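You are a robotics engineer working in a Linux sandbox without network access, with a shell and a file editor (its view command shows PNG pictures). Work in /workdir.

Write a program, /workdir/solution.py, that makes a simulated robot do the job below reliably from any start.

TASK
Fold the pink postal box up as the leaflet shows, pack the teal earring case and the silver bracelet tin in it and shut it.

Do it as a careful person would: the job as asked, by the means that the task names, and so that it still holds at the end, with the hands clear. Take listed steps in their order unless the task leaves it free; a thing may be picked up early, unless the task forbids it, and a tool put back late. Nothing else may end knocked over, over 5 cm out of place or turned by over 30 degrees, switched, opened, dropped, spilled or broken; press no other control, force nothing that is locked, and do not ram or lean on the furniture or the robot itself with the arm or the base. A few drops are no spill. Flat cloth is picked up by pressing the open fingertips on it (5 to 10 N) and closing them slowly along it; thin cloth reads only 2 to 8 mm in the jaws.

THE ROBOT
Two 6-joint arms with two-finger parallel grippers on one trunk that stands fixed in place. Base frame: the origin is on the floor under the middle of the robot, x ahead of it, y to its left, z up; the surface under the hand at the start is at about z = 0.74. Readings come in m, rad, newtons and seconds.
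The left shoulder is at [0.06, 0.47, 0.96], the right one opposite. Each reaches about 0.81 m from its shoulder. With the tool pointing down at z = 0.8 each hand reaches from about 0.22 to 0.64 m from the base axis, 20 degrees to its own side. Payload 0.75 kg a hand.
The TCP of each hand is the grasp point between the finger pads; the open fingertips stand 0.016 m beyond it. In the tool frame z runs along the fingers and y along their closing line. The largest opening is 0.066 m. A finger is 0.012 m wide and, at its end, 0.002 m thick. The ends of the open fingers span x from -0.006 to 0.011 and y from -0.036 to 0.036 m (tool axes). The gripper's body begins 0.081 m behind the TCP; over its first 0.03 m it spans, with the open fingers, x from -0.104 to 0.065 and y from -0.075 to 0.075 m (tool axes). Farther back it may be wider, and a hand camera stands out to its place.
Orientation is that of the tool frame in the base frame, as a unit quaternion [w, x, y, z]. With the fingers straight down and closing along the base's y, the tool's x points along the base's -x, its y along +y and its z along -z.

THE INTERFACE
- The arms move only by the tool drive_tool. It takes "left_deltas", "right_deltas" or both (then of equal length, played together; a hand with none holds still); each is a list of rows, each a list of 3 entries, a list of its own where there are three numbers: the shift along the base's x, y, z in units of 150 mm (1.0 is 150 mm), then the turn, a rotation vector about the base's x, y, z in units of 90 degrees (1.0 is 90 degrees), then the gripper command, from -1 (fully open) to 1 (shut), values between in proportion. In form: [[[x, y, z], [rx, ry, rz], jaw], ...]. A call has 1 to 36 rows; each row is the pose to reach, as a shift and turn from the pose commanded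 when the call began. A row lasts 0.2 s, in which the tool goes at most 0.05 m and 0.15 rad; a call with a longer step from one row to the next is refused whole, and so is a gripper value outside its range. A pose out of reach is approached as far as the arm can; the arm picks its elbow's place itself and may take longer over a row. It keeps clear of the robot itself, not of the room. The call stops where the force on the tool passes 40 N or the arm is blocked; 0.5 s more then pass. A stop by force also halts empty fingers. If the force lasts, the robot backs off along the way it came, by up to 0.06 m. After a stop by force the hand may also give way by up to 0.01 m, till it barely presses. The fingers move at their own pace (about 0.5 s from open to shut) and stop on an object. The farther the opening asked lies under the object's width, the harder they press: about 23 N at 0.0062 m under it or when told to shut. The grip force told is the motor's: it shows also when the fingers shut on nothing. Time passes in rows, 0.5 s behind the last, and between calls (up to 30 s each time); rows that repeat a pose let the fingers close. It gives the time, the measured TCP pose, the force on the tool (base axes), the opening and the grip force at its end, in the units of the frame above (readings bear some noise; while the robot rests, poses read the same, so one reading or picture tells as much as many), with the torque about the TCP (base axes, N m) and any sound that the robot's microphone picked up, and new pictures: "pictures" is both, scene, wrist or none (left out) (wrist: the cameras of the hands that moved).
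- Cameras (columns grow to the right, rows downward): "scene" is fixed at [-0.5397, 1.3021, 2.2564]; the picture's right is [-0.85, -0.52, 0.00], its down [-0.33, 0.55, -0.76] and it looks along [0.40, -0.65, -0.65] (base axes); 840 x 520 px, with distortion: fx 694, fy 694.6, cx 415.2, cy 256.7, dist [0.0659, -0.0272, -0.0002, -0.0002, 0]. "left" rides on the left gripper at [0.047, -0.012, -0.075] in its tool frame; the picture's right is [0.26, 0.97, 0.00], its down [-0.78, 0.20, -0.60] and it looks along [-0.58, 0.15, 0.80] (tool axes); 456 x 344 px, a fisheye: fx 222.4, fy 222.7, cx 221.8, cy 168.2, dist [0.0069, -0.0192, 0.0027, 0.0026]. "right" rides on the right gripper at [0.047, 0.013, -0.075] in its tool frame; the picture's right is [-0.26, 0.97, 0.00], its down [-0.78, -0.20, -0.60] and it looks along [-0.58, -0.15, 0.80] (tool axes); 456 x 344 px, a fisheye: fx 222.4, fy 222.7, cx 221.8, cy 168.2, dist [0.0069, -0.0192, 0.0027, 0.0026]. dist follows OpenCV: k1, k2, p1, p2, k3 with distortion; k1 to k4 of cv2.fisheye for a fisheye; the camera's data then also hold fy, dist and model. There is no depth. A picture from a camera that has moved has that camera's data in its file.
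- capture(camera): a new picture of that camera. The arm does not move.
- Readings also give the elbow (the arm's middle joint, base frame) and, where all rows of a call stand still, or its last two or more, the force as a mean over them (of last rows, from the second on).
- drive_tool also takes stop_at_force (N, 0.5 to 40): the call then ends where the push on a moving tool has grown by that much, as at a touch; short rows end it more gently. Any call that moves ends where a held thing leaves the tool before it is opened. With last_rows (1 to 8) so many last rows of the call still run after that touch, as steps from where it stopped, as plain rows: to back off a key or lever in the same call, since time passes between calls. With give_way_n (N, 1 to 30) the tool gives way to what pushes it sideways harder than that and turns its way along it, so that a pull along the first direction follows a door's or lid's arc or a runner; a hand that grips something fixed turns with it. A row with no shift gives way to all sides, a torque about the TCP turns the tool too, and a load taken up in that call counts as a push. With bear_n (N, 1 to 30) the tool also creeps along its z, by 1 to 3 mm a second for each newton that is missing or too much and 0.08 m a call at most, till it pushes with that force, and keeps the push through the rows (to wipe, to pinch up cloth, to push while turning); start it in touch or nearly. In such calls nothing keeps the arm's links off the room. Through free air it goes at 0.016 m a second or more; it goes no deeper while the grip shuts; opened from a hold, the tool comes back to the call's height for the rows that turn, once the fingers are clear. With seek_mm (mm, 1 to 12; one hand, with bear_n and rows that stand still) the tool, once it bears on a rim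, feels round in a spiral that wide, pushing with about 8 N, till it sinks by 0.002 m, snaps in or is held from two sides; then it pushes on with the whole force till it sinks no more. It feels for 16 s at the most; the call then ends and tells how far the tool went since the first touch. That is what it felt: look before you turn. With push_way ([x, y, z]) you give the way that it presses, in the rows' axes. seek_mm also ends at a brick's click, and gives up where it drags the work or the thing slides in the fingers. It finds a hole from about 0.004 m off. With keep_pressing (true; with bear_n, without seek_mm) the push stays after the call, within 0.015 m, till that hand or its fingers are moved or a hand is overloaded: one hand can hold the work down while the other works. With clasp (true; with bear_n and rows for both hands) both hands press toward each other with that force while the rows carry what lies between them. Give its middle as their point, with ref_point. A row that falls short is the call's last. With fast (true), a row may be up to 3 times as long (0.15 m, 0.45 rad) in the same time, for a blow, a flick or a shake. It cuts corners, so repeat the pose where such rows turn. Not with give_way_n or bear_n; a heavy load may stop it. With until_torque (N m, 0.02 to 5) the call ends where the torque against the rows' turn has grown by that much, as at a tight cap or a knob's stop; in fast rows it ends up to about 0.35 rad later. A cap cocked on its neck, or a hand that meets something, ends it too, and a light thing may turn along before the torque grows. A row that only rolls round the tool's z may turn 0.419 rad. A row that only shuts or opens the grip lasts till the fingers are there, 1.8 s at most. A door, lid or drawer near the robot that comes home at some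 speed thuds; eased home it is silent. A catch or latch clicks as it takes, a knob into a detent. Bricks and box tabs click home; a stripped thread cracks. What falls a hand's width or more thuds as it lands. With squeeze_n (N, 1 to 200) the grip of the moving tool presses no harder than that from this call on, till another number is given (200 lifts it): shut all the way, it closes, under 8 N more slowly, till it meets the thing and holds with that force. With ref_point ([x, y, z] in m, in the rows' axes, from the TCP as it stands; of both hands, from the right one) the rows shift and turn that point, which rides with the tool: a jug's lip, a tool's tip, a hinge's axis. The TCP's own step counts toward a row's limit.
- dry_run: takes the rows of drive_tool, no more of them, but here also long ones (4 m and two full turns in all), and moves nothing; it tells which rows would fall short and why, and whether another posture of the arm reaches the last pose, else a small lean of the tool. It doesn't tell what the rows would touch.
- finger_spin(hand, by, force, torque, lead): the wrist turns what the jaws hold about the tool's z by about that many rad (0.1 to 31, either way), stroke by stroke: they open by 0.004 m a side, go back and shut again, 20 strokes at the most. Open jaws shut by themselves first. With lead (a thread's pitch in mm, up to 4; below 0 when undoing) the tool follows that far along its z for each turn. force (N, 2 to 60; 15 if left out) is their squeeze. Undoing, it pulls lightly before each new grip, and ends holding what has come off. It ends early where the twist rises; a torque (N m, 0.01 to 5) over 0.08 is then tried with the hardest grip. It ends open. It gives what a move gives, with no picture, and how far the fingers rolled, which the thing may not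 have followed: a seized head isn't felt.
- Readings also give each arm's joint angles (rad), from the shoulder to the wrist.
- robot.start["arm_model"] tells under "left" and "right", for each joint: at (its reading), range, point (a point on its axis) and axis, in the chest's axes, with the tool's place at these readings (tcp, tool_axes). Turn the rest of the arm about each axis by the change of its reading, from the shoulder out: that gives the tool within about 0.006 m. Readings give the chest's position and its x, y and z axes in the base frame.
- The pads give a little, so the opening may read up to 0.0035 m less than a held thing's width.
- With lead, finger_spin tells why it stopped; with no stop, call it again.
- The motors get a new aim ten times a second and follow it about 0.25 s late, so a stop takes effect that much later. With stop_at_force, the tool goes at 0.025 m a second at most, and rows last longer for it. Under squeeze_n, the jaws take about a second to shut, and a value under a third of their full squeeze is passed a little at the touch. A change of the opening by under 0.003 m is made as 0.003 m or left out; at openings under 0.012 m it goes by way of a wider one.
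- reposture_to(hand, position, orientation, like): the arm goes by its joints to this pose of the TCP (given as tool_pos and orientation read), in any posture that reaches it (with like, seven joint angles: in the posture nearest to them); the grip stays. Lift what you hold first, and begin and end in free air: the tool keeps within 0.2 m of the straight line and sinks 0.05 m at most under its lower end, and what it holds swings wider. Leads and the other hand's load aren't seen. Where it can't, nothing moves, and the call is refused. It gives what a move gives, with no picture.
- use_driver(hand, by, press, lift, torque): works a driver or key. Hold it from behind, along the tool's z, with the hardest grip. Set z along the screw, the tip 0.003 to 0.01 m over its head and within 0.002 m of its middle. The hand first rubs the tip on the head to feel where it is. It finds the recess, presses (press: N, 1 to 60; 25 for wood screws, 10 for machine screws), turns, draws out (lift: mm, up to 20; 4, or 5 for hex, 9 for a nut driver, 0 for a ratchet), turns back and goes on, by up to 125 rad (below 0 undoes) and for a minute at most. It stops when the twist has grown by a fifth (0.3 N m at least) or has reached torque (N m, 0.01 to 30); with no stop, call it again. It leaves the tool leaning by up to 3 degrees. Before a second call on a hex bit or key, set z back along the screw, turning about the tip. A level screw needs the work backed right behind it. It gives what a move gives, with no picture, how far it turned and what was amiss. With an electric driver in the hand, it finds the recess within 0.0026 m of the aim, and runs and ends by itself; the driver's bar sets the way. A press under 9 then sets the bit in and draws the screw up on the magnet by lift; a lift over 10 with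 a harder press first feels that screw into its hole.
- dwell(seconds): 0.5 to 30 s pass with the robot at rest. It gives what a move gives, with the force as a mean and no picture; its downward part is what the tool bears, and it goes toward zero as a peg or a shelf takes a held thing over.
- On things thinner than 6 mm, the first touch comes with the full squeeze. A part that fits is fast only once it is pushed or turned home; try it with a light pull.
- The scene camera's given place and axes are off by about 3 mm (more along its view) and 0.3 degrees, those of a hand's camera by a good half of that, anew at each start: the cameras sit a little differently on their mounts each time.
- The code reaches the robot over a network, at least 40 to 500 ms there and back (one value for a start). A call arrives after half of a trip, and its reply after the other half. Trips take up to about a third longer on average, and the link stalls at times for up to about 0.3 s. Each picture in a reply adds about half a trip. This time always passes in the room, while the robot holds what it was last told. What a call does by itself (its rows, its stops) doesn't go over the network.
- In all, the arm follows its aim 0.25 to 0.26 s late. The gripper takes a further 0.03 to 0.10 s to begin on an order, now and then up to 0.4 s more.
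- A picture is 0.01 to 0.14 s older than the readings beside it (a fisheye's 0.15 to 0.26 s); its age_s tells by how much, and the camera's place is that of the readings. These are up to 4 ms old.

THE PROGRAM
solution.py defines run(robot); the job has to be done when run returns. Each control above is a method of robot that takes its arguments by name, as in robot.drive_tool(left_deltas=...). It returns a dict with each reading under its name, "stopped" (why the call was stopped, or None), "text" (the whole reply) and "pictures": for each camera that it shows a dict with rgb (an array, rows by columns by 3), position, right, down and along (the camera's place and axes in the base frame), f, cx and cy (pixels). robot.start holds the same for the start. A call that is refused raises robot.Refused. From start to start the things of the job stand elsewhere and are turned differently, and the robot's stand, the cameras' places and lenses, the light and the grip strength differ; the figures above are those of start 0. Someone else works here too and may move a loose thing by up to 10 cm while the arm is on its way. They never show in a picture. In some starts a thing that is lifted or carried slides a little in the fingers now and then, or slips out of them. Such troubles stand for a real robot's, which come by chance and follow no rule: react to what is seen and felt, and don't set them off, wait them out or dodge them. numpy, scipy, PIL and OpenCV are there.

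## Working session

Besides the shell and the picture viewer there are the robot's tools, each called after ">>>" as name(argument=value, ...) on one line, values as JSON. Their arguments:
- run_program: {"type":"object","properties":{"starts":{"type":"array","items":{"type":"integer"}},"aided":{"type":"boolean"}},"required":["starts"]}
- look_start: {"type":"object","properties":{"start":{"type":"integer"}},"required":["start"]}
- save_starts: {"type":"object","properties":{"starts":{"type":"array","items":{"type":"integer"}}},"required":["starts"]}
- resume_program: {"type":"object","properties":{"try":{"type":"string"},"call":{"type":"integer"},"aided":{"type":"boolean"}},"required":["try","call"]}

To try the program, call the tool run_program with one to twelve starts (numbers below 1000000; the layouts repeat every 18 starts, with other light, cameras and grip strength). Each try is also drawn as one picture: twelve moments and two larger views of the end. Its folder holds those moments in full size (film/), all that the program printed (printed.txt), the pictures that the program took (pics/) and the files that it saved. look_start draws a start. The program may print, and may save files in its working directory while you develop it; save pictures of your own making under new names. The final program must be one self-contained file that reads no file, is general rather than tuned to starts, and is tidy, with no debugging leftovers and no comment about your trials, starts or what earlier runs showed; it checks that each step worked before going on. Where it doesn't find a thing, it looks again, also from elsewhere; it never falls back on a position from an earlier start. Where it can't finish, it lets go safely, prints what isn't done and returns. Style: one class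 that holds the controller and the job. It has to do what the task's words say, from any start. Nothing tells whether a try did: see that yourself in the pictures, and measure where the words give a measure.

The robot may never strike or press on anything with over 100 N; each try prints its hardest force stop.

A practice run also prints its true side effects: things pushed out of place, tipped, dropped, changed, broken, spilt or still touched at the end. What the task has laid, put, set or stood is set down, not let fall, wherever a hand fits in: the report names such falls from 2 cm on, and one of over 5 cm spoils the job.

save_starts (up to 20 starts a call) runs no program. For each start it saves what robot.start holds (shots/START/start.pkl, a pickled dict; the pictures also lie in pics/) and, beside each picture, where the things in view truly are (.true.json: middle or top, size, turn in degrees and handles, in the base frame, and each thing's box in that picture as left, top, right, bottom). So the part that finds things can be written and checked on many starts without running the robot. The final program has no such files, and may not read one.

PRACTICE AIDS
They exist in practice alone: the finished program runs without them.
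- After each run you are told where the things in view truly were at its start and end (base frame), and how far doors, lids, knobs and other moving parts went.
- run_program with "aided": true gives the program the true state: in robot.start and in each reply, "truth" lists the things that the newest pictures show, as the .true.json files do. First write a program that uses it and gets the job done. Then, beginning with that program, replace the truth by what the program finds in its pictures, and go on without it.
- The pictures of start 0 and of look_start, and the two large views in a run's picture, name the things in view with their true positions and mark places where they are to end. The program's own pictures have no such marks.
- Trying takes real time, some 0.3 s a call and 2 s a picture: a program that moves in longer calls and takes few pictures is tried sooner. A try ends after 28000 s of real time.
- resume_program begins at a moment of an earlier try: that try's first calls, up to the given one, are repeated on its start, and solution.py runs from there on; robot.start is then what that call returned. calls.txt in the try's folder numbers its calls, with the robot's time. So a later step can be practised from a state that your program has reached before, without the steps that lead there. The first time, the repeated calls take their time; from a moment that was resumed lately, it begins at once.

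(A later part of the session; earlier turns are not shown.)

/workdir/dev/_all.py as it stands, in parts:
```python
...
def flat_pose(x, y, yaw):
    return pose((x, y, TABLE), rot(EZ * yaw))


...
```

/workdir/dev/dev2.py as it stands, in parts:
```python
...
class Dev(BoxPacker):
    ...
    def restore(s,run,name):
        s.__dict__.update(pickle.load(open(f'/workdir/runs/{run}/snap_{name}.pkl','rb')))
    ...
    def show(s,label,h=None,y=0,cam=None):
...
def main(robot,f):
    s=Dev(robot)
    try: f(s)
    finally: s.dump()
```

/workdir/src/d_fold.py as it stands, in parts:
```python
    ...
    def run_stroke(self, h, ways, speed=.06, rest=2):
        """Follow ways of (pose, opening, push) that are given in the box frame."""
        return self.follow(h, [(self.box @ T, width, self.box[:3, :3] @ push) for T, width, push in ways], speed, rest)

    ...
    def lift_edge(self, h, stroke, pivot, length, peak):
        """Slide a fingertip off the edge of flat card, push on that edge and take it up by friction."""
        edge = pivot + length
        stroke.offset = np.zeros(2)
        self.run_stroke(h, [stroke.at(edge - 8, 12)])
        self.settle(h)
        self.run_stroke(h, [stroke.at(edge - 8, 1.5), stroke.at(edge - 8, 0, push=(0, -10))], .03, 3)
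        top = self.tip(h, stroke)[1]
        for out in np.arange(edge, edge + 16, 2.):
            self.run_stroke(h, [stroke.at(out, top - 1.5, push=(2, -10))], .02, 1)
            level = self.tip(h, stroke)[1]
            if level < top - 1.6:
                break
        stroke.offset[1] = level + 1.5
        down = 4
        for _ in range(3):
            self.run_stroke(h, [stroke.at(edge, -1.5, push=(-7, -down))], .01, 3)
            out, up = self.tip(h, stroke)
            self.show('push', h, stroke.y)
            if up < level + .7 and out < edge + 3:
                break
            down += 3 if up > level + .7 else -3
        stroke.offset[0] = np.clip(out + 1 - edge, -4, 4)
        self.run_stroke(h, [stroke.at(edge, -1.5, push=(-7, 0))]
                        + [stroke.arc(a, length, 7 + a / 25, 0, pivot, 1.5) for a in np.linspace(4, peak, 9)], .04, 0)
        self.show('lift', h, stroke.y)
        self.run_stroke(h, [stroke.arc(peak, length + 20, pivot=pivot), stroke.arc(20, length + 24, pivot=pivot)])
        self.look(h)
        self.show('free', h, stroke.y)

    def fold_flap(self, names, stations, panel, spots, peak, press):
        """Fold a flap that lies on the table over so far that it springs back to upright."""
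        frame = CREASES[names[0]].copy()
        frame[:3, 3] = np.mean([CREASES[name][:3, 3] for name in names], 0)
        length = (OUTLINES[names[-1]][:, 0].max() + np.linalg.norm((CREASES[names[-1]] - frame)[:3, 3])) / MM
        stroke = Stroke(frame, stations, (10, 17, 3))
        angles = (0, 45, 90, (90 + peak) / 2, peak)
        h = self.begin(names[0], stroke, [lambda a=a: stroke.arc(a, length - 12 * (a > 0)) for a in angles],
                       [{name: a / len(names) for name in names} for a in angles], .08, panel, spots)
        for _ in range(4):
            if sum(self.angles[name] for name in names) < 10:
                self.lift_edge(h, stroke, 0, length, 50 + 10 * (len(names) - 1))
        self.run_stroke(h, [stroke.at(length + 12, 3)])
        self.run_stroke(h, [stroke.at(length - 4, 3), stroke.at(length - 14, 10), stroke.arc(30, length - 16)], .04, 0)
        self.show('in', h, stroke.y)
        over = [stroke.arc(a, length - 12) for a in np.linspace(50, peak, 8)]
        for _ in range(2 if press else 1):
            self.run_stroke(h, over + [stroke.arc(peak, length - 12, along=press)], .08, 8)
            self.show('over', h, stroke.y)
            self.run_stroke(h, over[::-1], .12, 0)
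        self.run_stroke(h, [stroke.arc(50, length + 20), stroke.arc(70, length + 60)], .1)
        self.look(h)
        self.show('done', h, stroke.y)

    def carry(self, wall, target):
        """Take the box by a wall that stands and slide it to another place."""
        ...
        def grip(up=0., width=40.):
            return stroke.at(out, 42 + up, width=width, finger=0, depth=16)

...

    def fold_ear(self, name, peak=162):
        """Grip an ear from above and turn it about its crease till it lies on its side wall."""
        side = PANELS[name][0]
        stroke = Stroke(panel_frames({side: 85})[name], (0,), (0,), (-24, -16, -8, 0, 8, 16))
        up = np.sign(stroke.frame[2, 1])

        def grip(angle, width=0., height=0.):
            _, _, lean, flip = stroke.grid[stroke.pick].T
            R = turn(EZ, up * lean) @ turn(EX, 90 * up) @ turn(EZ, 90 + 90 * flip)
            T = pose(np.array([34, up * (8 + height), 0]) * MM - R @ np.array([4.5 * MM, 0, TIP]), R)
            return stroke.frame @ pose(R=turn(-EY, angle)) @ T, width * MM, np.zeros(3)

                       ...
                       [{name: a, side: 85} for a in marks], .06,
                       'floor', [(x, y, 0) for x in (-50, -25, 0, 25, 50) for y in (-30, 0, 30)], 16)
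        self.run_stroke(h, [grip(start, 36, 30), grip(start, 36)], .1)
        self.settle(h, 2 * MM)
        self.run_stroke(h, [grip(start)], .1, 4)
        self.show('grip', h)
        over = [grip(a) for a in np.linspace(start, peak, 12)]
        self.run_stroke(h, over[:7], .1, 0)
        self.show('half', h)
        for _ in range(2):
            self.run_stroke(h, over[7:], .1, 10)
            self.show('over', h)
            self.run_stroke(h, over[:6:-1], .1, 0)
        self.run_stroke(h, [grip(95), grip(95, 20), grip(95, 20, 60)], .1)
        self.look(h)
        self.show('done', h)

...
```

```bash
cd /workdir; ls pics start0/pics; cat dev/viz.py; cat dev/fit0.py dev/util.py; cat runs/034_start3/printed.txt | cut -c1-200; cat shots/3/pics/*scene.true.json 2>/dev/null | head -c 3500
```

```text
pics:
a.png
avg.png
l0.png
lay.png
leaf2.png
leaf5.png
rect.png
rectl.png
s0.png
scenes0.png
scenes1.png
viz.png
w.png

start0/pics:
000_left.json
000_left.png
000_right.json
000_right.png
000_scene.json
000_scene.png
# usage: viz.py run views call call ...   views: letters of x (Y-Z), y (X-Z), z (top), p (oblique)
from dev2 import *
import util
def finger(s,w):
    sec=[(16,-1,10,2),(0,-3,12,5),(-20,-14,21,13),(-57,-28,31,25),(-75,-28,31,25)]
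    return [np.array([(x,s*(w/2+y),z) for z,a,b,t in sec[i:i+2] for x in(a,b) for y in(0,t)])*MM for i in range(len(sec)-1)]
def draw(e,view,size=(420,300),sc=1.15,c=(0,30,55)):
    _,_,r,d=e; im=np.full((size[1],size[0],3),255,np.uint8); B=inv(d['tpose'])
    V={'x':np.array([[0,1,0],[0,0,1],[1,0,0.]]),'y':np.array([[1,0,0],[0,0,1],[0,-1,0.]]),'z':np.array([[0,1,0],[-1,0,0],[0,0,1.]])}
    V['p']=turn(EX,35)@V['x']@turn(EZ,30)
    V=V[view]; c=np.array(c)*MM
    def uv(P): Q=(P-c)@V.T; return np.c_[size[0]/2+Q[:,0]*1000*sc,size[1]/2-Q[:,1]*1000*sc],Q[:,2].mean()
    polys=[]
    for n,F in panel_frames(d['tang']).items():
        O=OUTLINES[n]; P=np.vstack([apply(F,np.c_[O,np.full(len(O),z)]) for z in(-CARD/2,CARD/2)])
        polys.append((*uv(P),(255,150,170) if 'ear' not in n and 'wing' not in n else (250,200,90)))
    for h,col in(('left',(60,90,220)),('right',(40,170,60))):
        T=B@d['tool'][h]; w=r.get(h+'_grip_width',0.066)*1000 if h+'_grip_width' in r else d.get('w',{}).get(h,.066)*1000
        for s in(1,-1):
            for P in finger(s,w): polys.append((*uv(apply(T,P)),col))
        polys.append((*uv(apply(T,np.array(list(product((-38,30),(-75,75),(-81,-111))))*MM)),col))
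    for u,z,col in sorted(polys,key=lambda p:p[1]):
        H=cv2.convexHull(np.int32(u*16)); o=im.copy(); cv2.fillConvexPoly(o,H,col,cv2.LINE_AA,4); im=cv2.addWeighted(o,.45,im,.55,0)
        cv2.polylines(im,[H],True,tuple(int(x*.5) for x in col),1,cv2.LINE_AA,4)
    cv2.putText(im,f"{d['n']} {view}",(4,14),0,.5,(0,0,0),1,cv2.LINE_AA)
    return im
if __name__=='__main__':
    log,_=util.load(glob.glob(f'/workdir/runs/{int(sys.argv[1]):03d}_*')[0]); views=sys.argv[2]
    w={}
    for e in log[1:]:
        for h in HANDS:
            if h+'_grip_width' in e[2]: w[h]=e[2][h+'_grip_width']
        e[3]['w']=dict(w)
    E={e[3]['n']:e for e in log[1:]}; calls=[int(a) for a in sys.argv[3:] if ',' not in a]
    kw={}
    for a in sys.argv[3:]:
        if ',' in a: v=[float(x) for x in a.split(',')]; kw=dict(c=v[:3],sc=v[3])
    util.sheet('viz',[draw(E[n],v,**kw) for n in calls for v in views],cols=3 if len(views)!=2 else 4 if len(calls)>3 else 2)
from util import *
from scipy.optimize import least_squares
from scipy.ndimage import map_coordinates
HALF=np.array([(0,-182.5),(30,-182.5),(32,-186),(64,-186),(66,-182.5),(82,-182.5),(83.5,-126),(83.5,-120),(88,-117),(134,-117),(143,-103),(143,-58),(144.5,-58),(144.5,58),(143,58),(143,103),(134,117),(88,117),(83,121),(83,125),(86,126),(100,134),(115,151),(126,174),(131,195),(131,210),(82.3,229),(82.3,233),(78,233),(66,283),(0,283)])/1000
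def samples(half=HALF,step=.005):
    P=np.vstack([half,half[::-1][1:-1]*[-1,1]]); out=[];nn=[];seg=[]
    for k,(a,b) in enumerate(zip(P,np.roll(P,-1,0))):
        L=np.linalg.norm(b-a)
        if L<.012: continue
        n=int(L/step); t=(b-a)/L
        for s in (np.arange(n)+.5)/n:
            if min(s,1-s)*L<.002: continue
            out.append(a+(b-a)*s); nn.append([t[1],-t[0]]); seg.append(k)
    return np.array(out),np.array(nn),np.array(seg)
def pinkness(rgb):
    f=cv2.GaussianBlur(rgb.astype(np.float32),(0,0),.7)
    return (f[...,2]-f[...,1]+.35*(f[...,0]-f[...,1]))/(f.sum(-1)/3+20), f.max(-1)
def delta(x):
    D=np.eye(4); D[:3,:3]=Rot.from_rotvec(x[3:]).as_matrix(); D[:3,3]=x[:3]; return D
def fit(p,M,T0,half=HALF,sched=(30,20,12,8,5,3,3)):
    S,N,seg=samples(half); pk,val=pinkness(p['rgb'])
    dark=cv2.dilate((val<95).astype(np.uint8),np.ones((1,1)))
    big=cv2.dilate(cv2.morphologyEx(dark,cv2.MORPH_OPEN,np.ones((5,5))),np.ones((7,7)))
    P=np.c_[S,np.full(len(S),.003)]@M[:3,:3].T+M[:3,3]; Nn=np.c_[N,np.zeros(len(N))]@M[:3,:3].T
    T=T0.copy()
    for w in sched:
        # edges that face the camera end at the table
        facing=((T[:3,3]-P)*Nn).sum(1)>0
        u=proj(p,P,T); t3=np.cross([0,0,1],Nn); tg=proj(p,P+t3*.001,T)-u; tg/=np.linalg.norm(tg,axis=1)[:,None]
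        n=np.c_[tg[:,1],-tg[:,0]]; n*=np.sign(((proj(p,P+Nn*.001,T)-u)*n).sum(1))[:,None]
        d=np.arange(-w-2,w+2.1,.5); q=u[:,None]+n[:,None]*d[None,:,None]
        g=map_coordinates(pk,[q[...,1],q[...,0]],order=1); bad=map_coordinates(big,[q[...,1],q[...,0]],order=0,cval=1)
        e=(g[:,:-6]+g[:,1:-5]-g[:,5:-1]-g[:,6:])/2; e[(bad[:,:-6]+bad[:,6:])>0]=0
        k=np.argmax(e,1); i=np.arange(len(k)); ok=(e[i,k]>.1)&(k>0)&(k<e.shape[1]-1)&(bad[:,len(d)//2]==0)
        k=np.clip(k,1,e.shape[1]-2); a,b,c=e[i,k-1],e[i,k],e[i,k+1]
        off=d[3:-3][k]+.5*np.clip(.5*(a-c)/(a-2*b+c-1e-9),-1,1)
        m=u+n*off[:,None]
        def res(x): return np.r_[((proj(p,P[ok],T@delta(x))-m[ok])*n[ok]).sum(1),x[:3]*30,x[3:]*3]
        r=least_squares(res,np.zeros(6),loss='soft_l1' if w>8 else 'cauchy',f_scale=max(.5,w/8)); T=T@delta(r.x)
    rr=r.fun[:-6]
    return T,ok.sum(),np.median(abs(rr)),(m,n,ok,facing,rr,seg)
import cv2, numpy as np, json, pickle
from scipy.spatial.transform import Rotation as Rot
np.set_printoptions(suppress=True,precision=4,linewidth=200)
def start(i): return pickle.load(open(f'/workdir/shots/{i}/start.pkl','rb'))
def truth(i):
    T={}
    for c in ['scene','left','right']:
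        for t in json.load(open(f'/workdir/shots/{i}/pics/000_{c}.true.json'))['things']: T[t['name']]=t
    return T
def camT(p):
    T=np.eye(4); R=np.column_stack([p['right'],p['down'],p['along']]); u,_,v=np.linalg.svd(R); T[:3,:3]=u@v; T[:3,3]=p['position']; return T
def proj(p,P,T=None):
    T=camT(p) if T is None else T
    Q=(np.asarray(P)-T[:3,3])@T[:3,:3]
    k=np.asarray(p['dist'])
    if p['model']=='fisheye':
        r=np.hypot(Q[...,0],Q[...,1])+1e-12; th=np.arctan2(r,Q[...,2]); t2=th*th
        s=th*(1+t2*(k[0]+t2*(k[1]+t2*(k[2]+t2*k[3]))))/r
        x,y=Q[...,0]*s,Q[...,1]*s
    else:
        a,b=Q[...,0]/Q[...,2],Q[...,1]/Q[...,2]; r2=a*a+b*b
        s=1+r2*(k[0]+r2*(k[1]+r2*k[4]))
        x=a*s+2*k[2]*a*b+k[3]*(r2+2*a*a); y=b*s+k[2]*(r2+2*b*b)+2*k[3]*a*b
    return np.stack([p['f']*x+p['cx'],p['fy']*y+p['cy']],-1)
def boxT(T):
    b=T['pink postal box']
    # yaw from far pivots
    a=np.radians(b['yaw']); M=np.eye(4); M[:3,:3]=Rot.from_rotvec([0,0,a]).as_matrix(); M[:3,3]=[b['centre'][0],b['centre'][1],0.74]
    return M
def rectify(p,M,x0=-.17,x1=.17,y0=-.21,y1=.31,res=.0005,z=.003,T=None):
    X,Y=np.meshgrid(np.arange(x0,x1,res),np.arange(y1,y0,-res))
    P=np.stack([X,Y,np.full_like(X,z)],-1)@M[:3,:3].T+M[:3,3]
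    uv=proj(p,P,T).astype(np.float32)
    return cv2.remap(p['rgb'],uv[...,0],uv[...,1],cv2.INTER_CUBIC)
def save(n,rgb): cv2.imwrite(f'/workdir/pics/{n}.png',rgb[...,::-1])
import glob
def lastrun(): return sorted(glob.glob('/workdir/runs/*'))[-1]
def load(run=None): return pickle.load(open((run or lastrun())+'/log.pkl','rb'))
def sheet(name,ims,cols=4,scale=1):
    ims=[cv2.resize(i,None,fx=scale,fy=scale,interpolation=cv2.INTER_CUBIC if scale>1 else cv2.INTER_AREA) if scale!=1 else i for i in ims]
    h=max(i.shape[0] for i in ims); w=max(i.shape[1] for i in ims)
    rows=(len(ims)+cols-1)//cols; S=np.zeros((rows*h,cols*w,3),np.uint8)
    for k,i in enumerate(ims): S[k//cols*h:k//cols*h+i.shape[0],k%cols*w:k%cols*w+i.shape[1]]=i
    save(name,S)
PLAN front left [0. 0. 0. 1.] cost -0.1 hold [ 0. 34.] z[ 0.1 -0.5 -0.8]
grip  #290 box 0,-0,-0.1 s+=79 eB+=90 s-=80 eF+=91 eB-=87 top=83 inner=6 eF-=90 | l [   0.6 -119.7   41.7] F[ 2. -2. -2.] w2
up    #292 box 0,1,-0.2 front=88 top=12 inner=-8 | l [ -0.5 -58.8  98.8] F[-1.  0.  5.] w2
done  #296 box 0,0,-0.0 front=43 top=42 inner=-0 | l [  0.2 -99.9 126. ] F[-2.  2. -1.] w20
PLAN lock left [15.  0.  0.  1.] cost 2.3 hold [14. 19.] z[ 0.2 -0.8 -0.6]
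roll  #305 box -0,0,0.0  | l [  16.4 -180.6   25.8] F[ 5. -1.  3.] w56
roll  #307 box 0,0,0.1 front=61 top=69 inner=1 | l [  14.5 -118.5   26.4] F[ 6. -4.  3.] w59
roll  #309 box 0,0,0.1 front=64 top=77 inner=2 | l [  14.7 -110.8   26.3] F[ 6. -5.  4.] w52
roll  #311 box 0,0,0.1 front=63 top=79 | l [  14.  -105.6   29.6] F[-0. -3. -4.] w46
roll  #313 box 0,0,0.1 front=70 top=78 | l [ 13.2 -89.3  40.8] F[ 0. -2. -4.] w46
roll  #315 box 0,0,0.0 s+=80 front=86 eF+=104 top=73 eF-=104 | l [ 13.1 -74.8  44.6] F[ 6. -8.  3.] w43
roll  #317 box 0,0,0.0 front=92 s-=81 eF+=114 top=65 inner=11 eF-=113 | l [ 11.9 -73.3  53.8] F[ 10. -12.  11.] w46
roll  #319 box -0,1,-0.0 front=94 eF+=115 top=47 inner=37 eF-=114 | l [ 12.1 -73.1  59.6] F[ 15. -19.  25.] w44
   >> 320 stops so far: 1, the hardest at 40 N
   >> 320 stopped in row 3 (left hand): the force on the tool passed its limit at 40 N (the readings are from after the stop); the commanded pose is now the mea
STOP stopped in row 3 (left hand): the force on the tool passed its limit at 40 N (the readings are from after the stop); the commanded pose is now the measured one []
roll  #321 box -1,1,0.0 top=49 inner=35 | l [ 13.  -70.1  62.3] F[ 1. -2.  5.] w38
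   >> 322 stops so far: 1, the hardest at 40 N
roll  #323 box -1,1,-0.1 eF+=116 top=54 inner=29 eF-=116 | l [ 13.2 -65.1  61.2] F[ 3.  0. 37.] w23
   >> 324 stops so far: 1, the hardest at 40 N
pinch #325 box -2,2,-0.1 front=93 eB-=88 top=54 eF-=117 | l [ 13.3 -32.6  63.7] F[ 8. -3. 25.] w0
   >> 326 stops so far: 1, the hardest at 40 N
done  #328 box 0,0,-0.0 front=53 eF+=91 top=60 inner=19 eF-=88 | l [ 13.5 -54.1 120. ] F[-1.  1. -1.] w35
{"time_s": 0.0, "things": [{"name": "pink postal box", "centre": [0.387, 0.05, 0.741], "size": [0.173, 0.123, 0.003], "yaw": 160.0, "tilt": 0, "foot_top_z": [0.74, 0.743], "box": [304, 304, 439, 398]}, {"name": "teal earring case", "centre": [0.391, -0.354, 0.757], "size": [0.054, 0.054, 0.018], "yaw": 170.0, "tilt": 0, "foot_top_z": [0.748, 0.766]}, {"name": "pink postal box inside", "top": [0.387, 0.048, 0.743], "size": [0.146, 0.086], "yaw": 160.0}, {"name": "silver bracelet tin", "centre": [0.366, -0.441, 0.757], "size": [0.056, 0.056, 0.018], "yaw": 164.0, "tilt": 0, "foot_top_z": [0.748, 0.766]}, {"name": "pink postal box back wall", "centre": [0.356, -0.035, 0.741], "moves": "turns", "axis": [-0.94, 0.35, 0.0], "pivot": [0.366, -0.008, 0.741], "now": -0.0, "shut_open": [90.0, 0.0], "box": [356, 287, 458, 347]}, {"name": "grey order pad", "centre": [0.378, -0.398, 0.744], "size": [0.1, 0.18, 0.008], "yaw": 164.0, "tilt": 0, "foot_top_z": [0.74, 0.748], "box": [402, 210, 419, 228]}, {"name": "pink postal box right side", "centre": [0.279, 0.09, 0.741], "moves": "turns", "axis": [0.35, 0.94, 0.0], "pivot": [0.306, 0.08, 0.741], "now": -0.0, "shut_open": [90.0, 0.0], "box": [393, 348, 469, 416]}, {"name": "pink postal box right back ear", "centre": [0.248, 0.008, 0.741], "handles": [[0.245, -0.015, 0.741]], "moves": "turns", "axis":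 [-0.94, 0.35, 0.0], "pivot": [0.258, 0.036, 0.741], "now": 0.0, "shut_open": [90.0, 0.0], "box": [439, 327, 481, 363]}, {"name": "pink postal box front wall", "centre": [0.419, 0.135, 0.741], "moves": "turns", "axis": [0.94, -0.35, 0.0], "pivot": [0.409, 0.108, 0.741], "now": -0.0, "shut_open": [90.0, 0.0], "box": [276, 346, 391, 427]}, {"name": "pink postal box left side", "centre": [0.496, 0.01, 0.741], "moves": "turns", "axis": [-0.35, -0.94, 0.0], "pivot": [0.468, 0.02, 0.741], "now": -0.0, "shut_open": [90.0, 0.0], "box": [281, 293, 355, 345]}, {"name": "pink postal box lid flap", "centre": [0.298, -0.191, 0.741], "handles": [[0.292, -0.208, 0.741]], "moves": "turns", "axis": [-0.94, 0.35, 0.0], "pivot": [0.306, -0.168, 0.741], "now": -0.0, "shut_open": [90.0, 0.0], "box": [418, 250, 494, 289]}, {"name": "pink postal box lid", "centre": [0.326, -0.115, 0.741], "moves": "turns", "axis": [-0.94, 0.35, 0.0], "pivot": [0.346, -0.062, 0.741], "now": -0.0, "shut_open": [90.0, 0.0], "box": [380, 259, 489, 325]}, {"name": "pink postal box right front ear", "centre": [0.309, 0.172, 0.741], "handles": [[0.321, 0.192, 0.741]], "moves": "turns", "axis": [0.94, -0.35, 0.0], "pivot": [0.298, 0.145, 0.741], "now": -0.0, "shut_open": [90.0, 0.0], "box": [367, 396, 424, 442]}, {"name": "pink postal box left back ear", "centre": [0.465, -0.072, 0.741], "handles": [[0.447, -0.09, 0.741]], "moves": "turns", "axis": [-0.94, 0.35, 0.0], "pivot": [0.476, -0.045, 0.741], "now": 0.0, "shut_open": [90.0, 0.0], "box": [332, 278, 376, 305]}, {"name": "pink postal box wall top", "centre": [0.43, 0.165, 0.741], "moves": "turns", "axis": [0.94, -0.35, 0.0], "pivot": [0.429, 0.162, 0.741], "now": -0.0, "shut_open": [90.0, 0.0], "box": [275, 369, 363, 428]}, {"name": "pink postal box left lid wing",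 "centre": [0.421, -0.154, 0.741], "handles": [[0.436, -0.175, 0.741]], "moves": "turns", "axis": [-0.35, -0.94, 0.0], "pivot": [0.403, -0.144, 0.741], "now": 0.0, "shut_open": [90.0, 0.0], "box": [376, 257, 413, 286]}]}
```

View /workdir/start0/pics/000_scene.png

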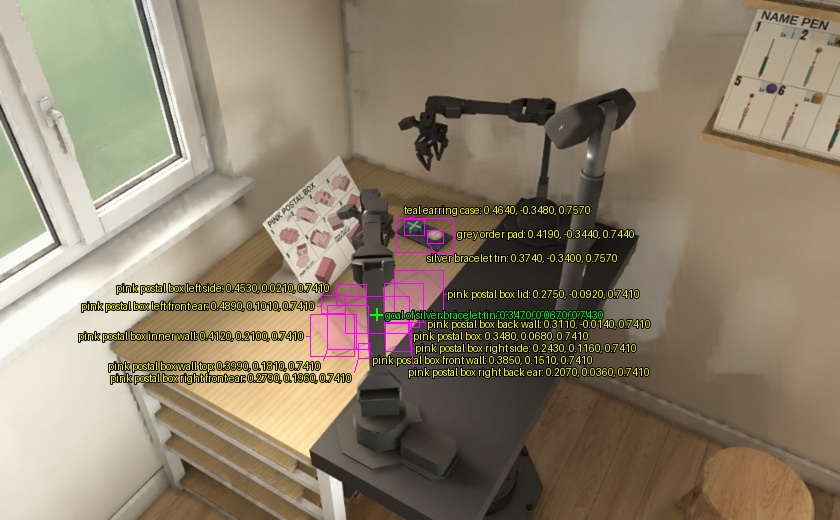

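View /workdir/pics/leaf5.png

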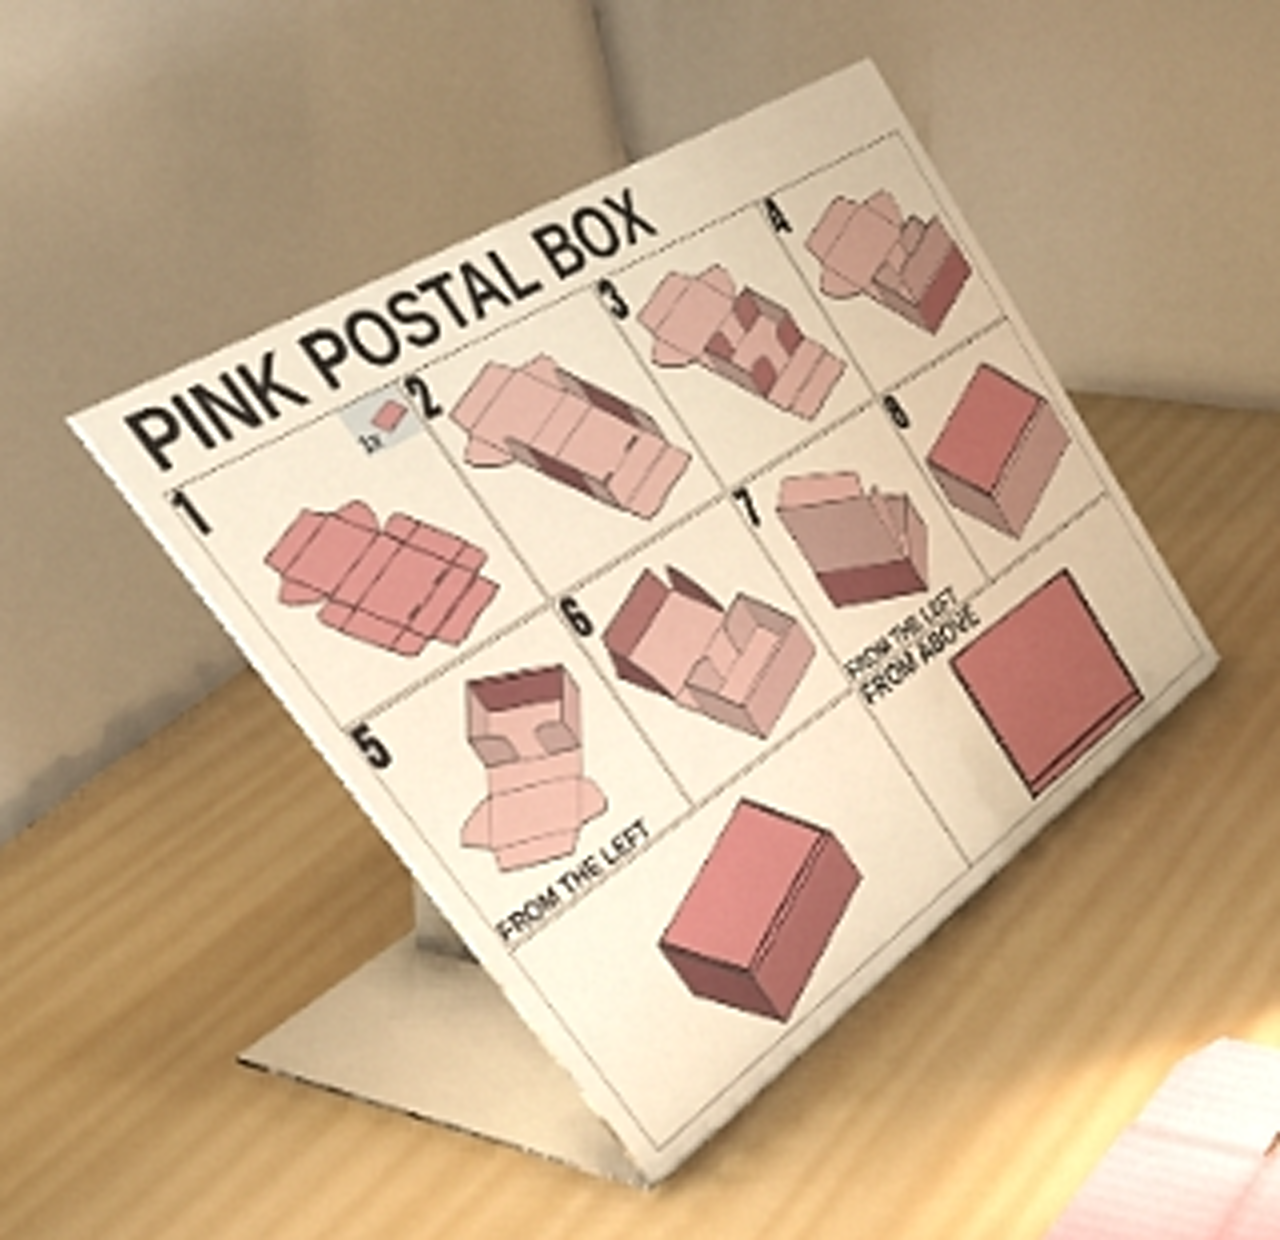

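```bash
cd /workdir; for r in 026 029 032; do echo == $r; cut -c1-170 runs/${r}_start3/printed.txt | head -60; done
```

```text
== 026
PLAN side+ left [20. 10. 45.  1.] cost 2.1 hold [-34.  38.] z[ 0.3 -0.6 -0.7]
top   #27 box -0,-0,0.0  | l [136.1  20.3   2.6] F[-1.  1.  7.] w66
slide #29 box -0,-0,0.0  | l [141.6  18.2   3. ] F[-8.  2.  2.] w65
slide #31 box 0,0,0.0  | l [143.8  17.9   3. ] F[-7.  1.  2.] w66
slide #33 box 0,0,0.0  | l [149.   17.3   0.5] F[-8.  2.  1.] w66
push  #35 box -0,0,0.0  | l [143.8  17.5   1.3] F[ 9. -3.  1.] w66
lift  #38 box -0,0,0.1  | l [118.1  12.2  41.6] F[ 1.  0. -5.] w66
free  #41 box 0,0,-0.0  | l [167.4  19.1  29.7] F[-0. -2. -1.] w66
top   #46 box 0,-0,-0.0  | l [134.3  19.2   2.8] F[-1.  0.  8.] w66
slide #48 box 0,-0,-0.0  | l [140.2  16.2   2.9] F[-8.  3.  3.] w65
slide #50 box 0,-0,-0.0  | l [141.4  15.6   3.1] F[-8.  3.  1.] w65
slide #52 box 0,-0,-0.0  | l [149.9  14.4   0.4] F[-4.  1.  2.] w66
push  #54 box 0,0,-0.0  | l [143.9  15.7   0.7] F[12. -5.  6.] w66
lift  #57 box -0,-0,0.0 s+=12 | l [131.3  15.6  37.4] F[ 8. -0. -4.] w66
free  #60 box 0,0,0.0  | l [168.   16.9  30.1] F[ 1. -1.  0.] w66
in    #63 box 0,0,0.1 s+=24 | l [138.5  18.2  18.6] F[ 8. -3. -5.] w66
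over  #65 box -0,0,0.1 s+=137 eB+=-5 eF+=-5 | l [56.2 20.6 30.6] F[0. 3. 2.] w66
over  #68 box -0,0,0.0 s+=138 eB+=-7 eF+=-8 | l [55.7 18.8 30. ] F[2. 1. 2.] w66
done  #72 box 0,0,0.0 s+=79 eB+=-1 eF+=-1 | l [130.4  19.  113.2] F[-2.  1.  0.] w66
PLAN carry left [0. 0. 0. 1.] cost 0.0 
moved #86 box 0,0,-0.0  | l [86.6  1.5 86.4] F[-2.  4. -1.] w40
PLAN side- right [-40.  10. -45.  -1.] cost 3.2 hold [31.  8.] z[ 0.1  0.6 -0.8]
top   #99 box 0,-0,-0.1  | r [-139.8   38.1    4.7] F[-4. -2.  8.] w66
slide #101 box 0,-0,-0.1  | r [-144.5   38.8    2.3] F[ 9.  5. 11.] w65
push  #103 box 1,-0,-0.3  | r [-142.9   39.1    2.7] F[-6.  1.  1.] w66
lift  #106 box 5,1,-2.4 s-=41 | r [-129.1   39.3   40.4] F[-15.  -4.  -2.] w66
free  #109 box 0,0,0.0 s-=16 | r [-167.3   29.2   31.8] F[8. 5. 2.] w66
in    #112 box 0,0,-0.0 s-=40 | r [-128.2   41.3   25.6] F[-12.  -7.  -6.] w66
over  #114 box 0,0,-0.1 s-=139 eB-=-10 eF-=-10 | r [-53.6  41.8  32.1] F[-5.  1.  5.] w66
over  #117 box 0,0,-0.1 s-=141 eB-=-12 eF-=-12 | r [-52.5  41.9  32. ] F[-3. -0.  2.] w66
done  #121 box 0,-0,-0.0 s-=80 eB-=-1 eF-=-1 | r [-125.8   39.7  111.4] F[ 1.  2. -2.] w66
== 029
PLAN back ear+ right [0. 0. 8. 1.] cost 0.6 hold [-49. -29.] z[-0.   0.4 -0.9]
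grip  #134 box 0,-0,0.0 s+=85 s-=80 | r [90.7 88.7 37.7] F[-1. -3.  2.] w2
half  #136 box 0,-0,0.0 eB+=92 | r [61.3 58.2 40. ] F[3. 8. 5.] w2
over  #138 box 1,-1,1.0 s+=81 eB+=152 | r [78.4 33.  39.5] F[-2. -5.  5.] w5
over  #141 box 0,-1,1.5  | r [79.2 32.8 39.8] F[-3. -2.  4.] w5
done  #145 box 0,0,-0.0 s+=80 eB+=90 | r [67.6 57.  97.2] F[ 0.  3. -3.] w20
PLAN back ear- right [ 0.  0.  8. -1.] cost 1.1 hold [ 54. -28.] z[-0.1  0.1 -1. ]
grip  #158 box 0,-0,0.4 s-=84 | r [-88.6  89.3  37.4] F[ 2.  1. -0.] w2
half  #160 box 0,-1,0.3 eB-=92 | r [-59.   58.4  39.4] F[-12. -12.  -1.] w2
over  #162 box -4,-4,-4.4 s-=77 eB-=147 | r [-76.9  33.   39.8] F[4. 7. 6.] w6
over  #165 box -4,-5,-4.3 eB-=148 | r [-77.6  32.4  39.8] F[ 8. 12.  4.] w6
done  #169 box 0,0,-0.0 s-=81 eB-=88 | r [-65.8  58.2  96.2] F[-5. -6. -1.] w20
PLAN carry left [0. 0. 0. 1.] cost 0.0 
moved #184 box 0,0,0.0  | l [85.9  0.1 87.6] F[-1.  4. -0.] w40
PLAN front ear+ left [ 0.  0. 16.  1.] cost 2.2 hold [-0. 29.] z[ 0.2 -0.3 -0.9]
grip  #196 box 0,0,-0.1 s+=85 | l [ 90.3 -88.7  36.5] F[ 2. -5. -2.] w2
half  #198 box 0,-0,-0.2 s+=84 eF+=91 | l [ 58.4 -55.8  39.8] F[-5. 11. -7.] w2
over  #200 box 0,-1,-4.8 s+=80 eF+=154 | l [ 78.5 -26.7  38.4] F[-4.  2.  0.] w4
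over  #203 box -0,-1,-5.9  | l [ 78.8 -26.4  38.3] F[-1. -3. -0.] w3
done  #207 box 0,0,0.0 eF+=91 | l [ 69.2 -47.2 100.9] F[-2.  3. -0.] w20
PLAN front ear- left [ 0.  0.  8. -1.] cost 0.9 hold [54. -0.] z[-0.  -0.2 -1. ]
grip  #220 box 0,-0,0.0 s-=84 eF-=-1 | l [-90.4 -87.8  37. ] F[-2.  1.  1.] w2
half  #222 box 0,0,-0.1 s-=85 eF-=92 | l [-60.7 -57.1  39.8] F[-10.   8.   4.] w2
over  #224 box -2,2,1.4 s-=79 eF-=152 | l [-79.8 -31.3  38.6] F[ 2. -4.  7.] w6
over  #227 box -3,1,1.9  | l [-79.8 -30.7  38.6] F[-1. -2.  6.] w6
done  #231 box 0,0,-0.0 s-=81 eF-=90 | l [-65.5 -55.8  92.7] F[-5.  4. -1.] w20
== 032
PLAN top left [ 0. 17.  0.  1.] cost 1.3 hold [ 0. 34.] z[ 0.1 -0.5 -0.8]
in    #276 box 0,0,0.0 s+=80 eB+=90 front=2 s-=81 eF+=91 eB-=87 top=32 inner=6 eF-=90 | l [  -0.4 -162.1   24.1] F[ 1. -2. -5.] w66
over  #278 box 0,0,-0.0 front=-0 eF+=98 top=151 inner=14 eF-=98 | l [ -1.3 -77.8  13.4] F[-3.  1.  2.] w66
over  #281 box -0,0,-0.0 eF+=99 top=156 inner=12 eF-=99 | l [  0.5 -76.3  12.5] F[-2.  1.  2.] w66
done  #285 box 0,0,0.0 s-=80 eF+=91 top=90 inner=6 eF-=90 | l [   0.5 -164.6  115.6] F[-2.  2. -0.] w66
PLAN front left [15.  0.  0.  1.] cost 2.6 hold [ 8. 31.] z[ 0.1 -0.7 -0.7]
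notch #297 box 0,0,0.0  | l [  18.2 -120.5    4.3] F[ 6. -5.  4.] w0
notch #299 box -0,0,0.0 front=2 top=104 | l [  17.3 -105.7   39.7] F[ 1. -1. -4.] w0
out   #301 box 0,0,0.0 top=90 | l [  16.4 -137.6    5. ] F[-4.  1. -3.] w0
rise  #303 box 0,0,0.0 front=0 top=91 | l [  14.8 -120.2    2.9] F[ 6. -7.  4.] w0
rise  #305 box 0,0,-0.0 front=3 top=116 | l [  11.  -116.1    9.8] F[ 3. -8. -5.] w0
rise  #307 box -0,1,-0.0 top=125 inner=8 | l [ 13.1 -94.4  29.3] F[ 0. -4. -5.] w0
rise  #309 box -0,1,0.0 top=131 | l [ 14.6 -75.9  38.8] F[ 1. -3. -4.] w0
rise  #311 box -0,1,0.0 front=0 top=118 inner=7 | l [ 16.  -59.   43.5] F[ 6. -4.  4.] w0
back  #314 box 0,0,-0.0 top=47 inner=2 | l [  17.5 -142.1   42.3] F[2. 0. 1.] w0
roll  #316 box -0,-0,-0.0 top=70 inner=3 | l [  14.9 -141.9   54.3] F[ 0. -1. -5.] w40
roll  #318 box 0,-0,0.0 top=107 inner=8 | l [ 15.1 -91.3  44.8] F[ 4.  2. 14.] w38
roll  #320 box 0,0,0.0 top=110 | l [ 14.8 -89.2  44.7] F[ 1. -0. -1.] w42
roll  #322 box 0,0,0.0 top=88 inner=6 | l [ 15.8 -79.9  43.8] F[ 5. -5.  1.] w45
roll  #324 box 0,0,0.1  | l [ 15.1 -71.9  44.9] F[ 4. -4.  2.] w45
roll  #326 box 0,0,0.0  | l [ 15.2 -72.3  37.7] F[ 6. -8.  1.] w45
roll  #328 box 0,0,0.0  | l [ 14.8 -76.7  27.9] F[ 7. -8.  2.] w38
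roll  #330 box 0,0,0.0  | l [ 15.7 -86.5  22.2] F[-6.  8. -4.] w20
pinch #332 box 0,0,0.0  | l [ 15.6 -57.6  21.5] F[-2.  2. -1.] w0
done  #335 box 0,0,0.0  | l [ 13.7 -56.3 111.8] F[-4.  4. -1.] w35
```

```bash
cd /workdir; python - <<'E'
import re
p='src/d_fold.py'; t=open(p).read()
t=t.replace("def fold_ear(self, name, peak=162):","def fold_ear(self, name, peak=162, end=95):")
t=t.replace("self.run_stroke(h, [grip(95), grip(95, 20), grip(95, 20, 60)], .1)","self.run_stroke(h, [grip(end), grip(end, 20), grip(end, 20, 60)], .1)")
t=t.replace("            self.show('push', h, stroke.y)\n","").replace("        self.show('lift', h, stroke.y)\n","").replace("        self.show('in', h, stroke.y)\n","").replace("        self.show('half', h)\n","")
open(p,'w').write(t)
E
cat > solution.py <<'E'
import sys; sys.path.insert(0,'/workdir/dev')
from dev2 import *
def job(s):
    s.restore('016_start3','cal')
    for k,n in ((1,'side+'),(-1,'side-')):
        s.fold_flap((n,),(-40,-20,0,20,40),'floor',[(-k*x,y,0) for x in (5,30,55) for y in (-40,-20,0,20,40)],166,6)
        if k>0: s.carry('side+',flat_pose(.39,-.015,np.pi))
    for n in '+-': s.fold_ear('back ear'+n)
    s.carry('side+',flat_pose(.38,.04,np.pi))
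    for n in '+-': s.fold_ear('front ear'+n,142,82)
def run(robot): main(robot,job)
E
```

```text
(no output)
```

>>> resume_program(try="016_start3", call=17, aided=true)

```text
start 3: the program ran to its end; ended at 370 s after 168 calls; force stops 0; side effects: post box is still touched; picture: runs/035_start3/film.png
truly, at the start (base frame, m): pink postal box middle [0.387, 0.05, 0.741], turned 160.0 degrees; teal earring case middle [0.391, -0.354, 0.757], turned 170.0 degrees; pink postal box inside top [0.387, 0.048, 0.743], turned 160.0 degrees; silver bracelet tin middle [0.366, -0.441, 0.757], turned 164.0 degrees; pink postal box back wall middle [0.356, -0.035, 0.741], turned to -0.0 degrees (shut 90.0, open 0.0); grey order pad middle [0.378, -0.398, 0.744], turned 164.0 degrees; pink postal box right side middle [0.279, 0.09, 0.741], turned to -0.0 degrees (shut 90.0, open 0.0); pink postal box right back ear middle [0.248, 0.008, 0.741], turned to 0.0 degrees (shut 90.0, open 0.0); pink postal box front wall middle [0.419, 0.135, 0.741], turned to -0.0 degrees (shut 90.0, open 0.0); pink postal box left side middle [0.496, 0.01, 0.741], turned to -0.0 degrees (shut 90.0, open 0.0); pink postal box lid flap middle [0.298, -0.191, 0.741], turned to -0.0 degrees (shut 90.0, open 0.0); pink postal box lid middle [0.326, -0.115, 0.741], turned to -0.0 degrees (shut 90.0, open 0.0); pink postal box right front ear middle [0.309, 0.172, 0.741], turned to -0.0 degrees (shut 90.0, open 0.0); pink postal box left back ear middle [0.465, -0.072, 0.741], turned to 0.0 degrees (shut 90.0, open 0.0); pink postal box wall top middle [0.43, 0.165, 0.741], turned to -0.0 degrees (shut 90.0, open 0.0); pink postal box left lid wing middle [0.421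, -0.154, 0.741], turned to 0.0 degrees (shut 90.0, open 0.0)
truly, at the end (base frame, m): pink postal box middle [0.379, 0.04, 0.741], turned 179.0 degrees; teal earring case middle [0.389, -0.357, 0.757], turned 171.0 degrees; pink postal box inside top [0.379, 0.038, 0.743], turned 179.0 degrees; silver bracelet tin middle [0.365, -0.443, 0.757], turned 165.0 degrees; pink postal box right side middle [0.29, 0.042, 0.77], turned to 84.3 degrees (shut 90.0, open 0.0); pink postal box right back ear middle [0.298, -0.044, 0.771], turned to 21.3 degrees (shut 90.0, open 0.0); pink postal box back wall middle [0.377, -0.051, 0.741], turned to 0.2 degrees (shut 90.0, open 0.0); pink postal box left front ear middle [0.44, 0.1, 0.773], turned to 83.5 degrees (shut 90.0, open 0.0); pink postal box right front ear middle [0.32, 0.104, 0.773], turned to 80.0 degrees (shut 90.0, open 0.0); pink postal box left back ear middle [0.437, -0.023, 0.772], turned to 84.7 degrees (shut 90.0, open 0.0); pink postal box left side middle [0.468, 0.038, 0.771], turned to 85.9 degrees (shut 90.0, open 0.0); pink postal box front wall middle [0.381, 0.13, 0.742], turned to 0.1 degrees (shut 90.0, open 0.0); pink postal box lid middle [0.375, -0.137, 0.742], turned to -0.1 degrees (shut 90.0, open 0.0); pink postal box wall top middle [0.382, 0.163, 0.742], turned to -0.0 degrees (shut 90.0, open 0.0); pink postal box right lid wing middle [0.272, -0.137, 0.742], turned to 0.9 degrees (shut 90.0, open 0.0); pink postal box inner wall middle [0.382, 0.195, 0.742], turned to -0.0 degrees (shut 90.0, open 0.0)
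truly, parts that move: pink postal box back wall turns from 90 (shut) to 0 (open) degrees: -0 at the start, -0.8 to 3.4 on the way, 0.2 at the end; pink postal box right side turns from 90 (shut) to 0 (open) degrees: -0 at the start, -0.1 to 159.4 on the way, 84.3 at the end; pink postal box right back ear turns from 90 (shut) to 0 (open) degrees: 0 at the start, -72.6 to 53.3 on the way, 21.3 at the end; pink postal box front wall turns from 90 (shut) to 0 (open) degrees: -0 at the start, -1 to 0.8 on the way, 0.1 at the end; pink postal box left side turns from 90 (shut) to 0 (open) degrees: -0 at the start, -0.1 to 147.9 on the way, 85.9 at the end; pink postal box lid flap turns from 90 (shut) to 0 (open) degrees: -0 at the start, -0 to 0.1 on the way, 0.1 at the end; pink postal box lid turns from 90 (shut) to 0 (open) degrees: -0 at the start, -0.1 to 0.6 on the way, -0.1 at the end; pink postal box right front ear turns from 90 (shut) to 0 (open) degrees: -0 at the start, -71.9 to 141.5 on the way, 80 at the end
[-0.1  0.1 -1. ]
   >> 114 left hand out of reach, approached as far as the arm can: row 1 (row 1: the arm would meet the other arm; short by 0.038 m and 0.035 rad)
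STOP None ['left hand out of reach, approached as far as the arm can: row 1 (row 1: the arm would meet the other arm; short by 0.038 m and 0.035 rad)']
   >> 115 left hand out of reach, approached as far as the arm can: row 1 (row 1: the arm would meet the other arm; short by 0.021 m and 0.122 rad)
STOP None ['left hand out of reach, approached as far as the arm can: row 1 (row 1: the arm would meet the other arm; short by 0.021 m and 0.122 rad)']
   >> 116 left hand out of reach, approached as far as the arm can: row 1 (row 1: the arm would meet the other arm; short by 0.024 m and 0.07 rad)
STOP None ['left hand out of reach, approached as far as the arm can: row 1 (row 1: the arm would meet the other arm; short by 0.024 m and 0.07 rad)']
   >> 117 left hand out of reach, approached as far as the arm can: row 1 (row 1: the arm would meet the other arm; short by 0.02 m and 0.122 rad)
STOP None ['left hand out of reach, approached as far as the arm can: row 1 (row 1: the arm would meet the other arm; short by 0.02 m and 0.122 rad)']
grip  #123 box 1,1,-0.2 eB+=50 | r [-94.3  86.5  35.1] F[ 2.  2. -1.] w2
over  #126 box -12,-3,-4.0 t3 back=3 eB+=53 s-=79 eB-=142 | r [-74.3  38.4  39.6] F[2. 9. 4.] w6
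over  #129 box -9,-3,-3.7 t3 s-=78 eB-=145 w+=1 | r [-76.1  36.9  39.6] F[-7. -2.  6.] w5
done  #133 box 0,-0,0.1 back=0 s+=86 eB+=44 s-=78 eB-=85 | r [-67.1  69.8  98.1] F[-10.  -9.  -1.] w20
PLAN carry left [ 0.  0.  0. -1.] cost 0.0 
moved #146 box 0,0,-0.0 s+=90 eB+=21 eF+=-35 eF-=-10 | l [85.2  2.1 90.1] F[-3.  5.  0.] w40
PLAN front ear+ left [ 0.  0.  8. -1.] cost 2.6 hold [50. 29.] z[ 0.4 -0.6 -0.7]
grip  #158 box 0,0,-0.0 s+=86 w-=1 | l [106.2 -80.3  42.1] F[ 1. -1. -5.] w2
over  #161 box -0,-0,-0.2 t1 s+=84 eF+=142 | l [ 73.5 -33.8  45.1] F[ 1. -2. -2.] w2
over  #164 box -1,1,-0.6  | l [ 73.2 -34.2  44.8] F[ 3. -3. -3.] w2
done  #168 box 0,0,-0.0 eF+=80 | l [ 66.1 -59.  106.8] F[-2.  2. -1.] w20
PLAN front ear- left [ 0.  0.  8. -1.] cost -0.3 hold [50. 29.] z[ 0.4 -0.6 -0.7]
grip  #175 box 0,0,0.0 s-=85 | l [-93.9 -83.6  41.4] F[-8.  7. -0.] w2
over  #178 box -0,1,-0.3 t2 back=1 s-=86 eF-=143 | l [-72.8 -37.   47.2] F[ 5. -6. -2.] w2
over  #181 box -0,1,-0.2 t1  | l [-72.4 -37.3  46.3] F[ 11. -11.  -3.] w2
done  #185 box 0,0,-0.0 back=0 eF-=84 | l [-65.  -57.7 102.9] F[-10.   9.  -0.] w20
```

```bash
cd /workdir; cut -c1-190 runs/035_start3/printed.txt | head -42
```

```text
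PLAN side+ left [  0.  10. -45.   1.] cost 2.1 hold [-59.  31.] z[ 0.1 -0.3 -0.9]
free  #35 box 0,0,0.0 s+=14 | l [166.9  -0.9  29.7] F[ 2. -1.  1.] w66
over  #39 box -1,1,0.2 s+=159 eB+=-72 eF+=-71 | l [43.5  2.5 18.1] F[0. 0. 9.] w66
over  #42 box -1,1,0.2 eF+=-72 | l [45.1  4.6 17.5] F[1. 1. 8.] w66
done  #46 box 0,0,-0.0 s+=91 eB+=-39 eF+=-38 | l [128.6  -0.2 112.5] F[ 0. -0. -1.] w66
PLAN carry left [0. 0. 0. 1.] cost 0.0 
moved #58 box 0,0,0.0 s+=89 | l [86.4  0.1 85.3] F[-3.  5. -1.] w40
PLAN side- right [-40.   3. -45.  -1.] cost 3.3 hold [55.  1.] z[ 0.1  0.4 -0.9]
free  #79 box 0,0,-0.0 s-=13 | r [-168.2   24.    32.1] F[2. 2. 0.] w66
over  #83 box 1,1,-0.5 s-=146 eB-=-27 eF-=-27 | r [-54.5  39.2  25.6] F[-6.  1.  9.] w66
over  #86 box 1,1,-0.6 s-=148 eB-=-31 eF-=-31 | r [-52.6  37.1  25.5] F[-2.  2. 11.] w66
done  #90 box 0,0,0.0 s-=85 eB-=-13 eF-=-13 | r [-125.1   37.9  112.9] F[ 3.  2. -1.] w66
PLAN back ear+ left [ 0.  0. 16.  1.] cost 16.1 hold [-54.  30.] z[ 0.  -0.4 -0.9]
grip  #103 box -0,-2,-1.0 s+=86 | l [107.3  83.8  32.1] F[-4.  7. -0.] w2
   >> 104 left hand out of reach, approached as far as the arm can: row 17 (row 17: the arm would meet the other arm; short by 0.005 m and 0.14 rad)
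STOP None ['left hand out of reach, approached as far as the arm can: row 17 (row 17: the arm would meet the other arm; short by 0.005 m and 0.14 rad)']
   >> 105 left hand out of reach, approached as far as the arm can: row 1 (row 1: the arm would meet the other arm; short by 0.021 m and 0.122 rad)
STOP None ['left hand out of reach, approached as far as the arm can: row 1 (row 1: the arm would meet the other arm; short by 0.021 m and 0.122 rad)']
over  #106 box -0,-2,-1.5 s+=85 eB+=52 | l [64.6 78.6 35.4] F[ 3. -8. -1.] w2
   >> 107 left hand out of reach, approached as far as the arm can: row 1 (row 1: the arm would meet the other arm; short by 0.018 m and 0.122 rad)
STOP None ['left hand out of reach, approached as far as the arm can: row 1 (row 1: the arm would meet the other arm; short by 0.018 m and 0.122 rad)']
   >> 108 left hand out of reach, approached as far as the arm can: row 1 (row 1: the arm would meet the other arm; short by 0.02 m and 0.122 rad)
STOP None ['left hand out of reach, approached as far as the arm can: row 1 (row 1: the arm would meet the other arm; short by 0.02 m and 0.122 rad)']
over  #109 box -0,-2,-1.5  | l [64.7 78.6 35.3] F[ 2. -8. -2.] w2
   >> 110 left hand out of reach, approached as far as the arm can: row 1 (row 1: the arm would meet the other arm; short by 0.02 m and 0.122 rad)
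STOP None ['left hand out of reach, approached as far as the arm can: row 1 (row 1: the arm would meet the other arm; short by 0.02 m and 0.122 rad)']
   >> 111 left hand out of reach, approached as far as the arm can: row 1 (row 1: the arm would meet the other arm; short by 0.02 m and 0.122 rad)
STOP None ['left hand out of reach, approached as far as the arm can: row 1 (row 1: the arm would meet the other arm; short by 0.02 m and 0.122 rad)']
done  #113 box 0,0,0.0  | l [64.7 78.6 35.2] F[ 2. -8. -1.] w2
PLAN back ear- right [ 0.  0.  8. -1.] cost 0.6 hold [ 50. -30.] z[-0.1  0.1 -1. ]
   >> 114 left hand out of reach, approached as far as the arm can: row 1 (row 1: the arm would meet the other arm; short by 0.038 m and 0.035 rad)
STOP None ['left hand out of reach, approached as far as the arm can: row 1 (row 1: the arm would meet the other arm; short by 0.038 m and 0.035 rad)']
   >> 115 left hand out of reach, approached as far as the arm can: row 1 (row 1: the arm would meet the other arm; short by 0.021 m and 0.122 rad)
STOP None ['left hand out of reach, approached as far as the arm can: row 1 (row 1: the arm would meet the other arm; short by 0.021 m and 0.122 rad)']
   >> 116 left hand out of reach, approached as far as the arm can: row 1 (row 1: the arm would meet the other arm; short by 0.024 m and 0.07 rad)
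STOP None ['left hand out of reach, approached as far as the arm can: row 1 (row 1: the arm would meet the other arm; short by 0.024 m and 0.07 rad)']
   >> 117 left hand out of reach, approached as far as the arm can: row 1 (row 1: the arm would meet the other arm; short by 0.02 m and 0.122 rad)
STOP None ['left hand out of reach, approached as far as the arm can: row 1 (row 1: the arm would meet the other arm; short by 0.02 m and 0.122 rad)']
grip  #123 box 1,1,-0.2 eB+=50 | r [-94.3  86.5  35.1] F[ 2.  2. -1.] w2
over  #126 box -12,-3,-4.0 t3 back=3 eB+=53 s-=79 eB-=142 | r [-74.3  38.4  39.6] F[2. 9. 4.] w6
over  #129 box -9,-3,-3.7 t3 s-=78 eB-=145 w+=1 | r [-76.1  36.9  39.6] F[-7. -2.  6.] w5
done  #133 box 0,-0,0.1 back=0 s+=86 eB+=44 s-=78 eB-=85 | r [-67.1  69.8  98.1] F[-10.  -9.  -1.] w20
```

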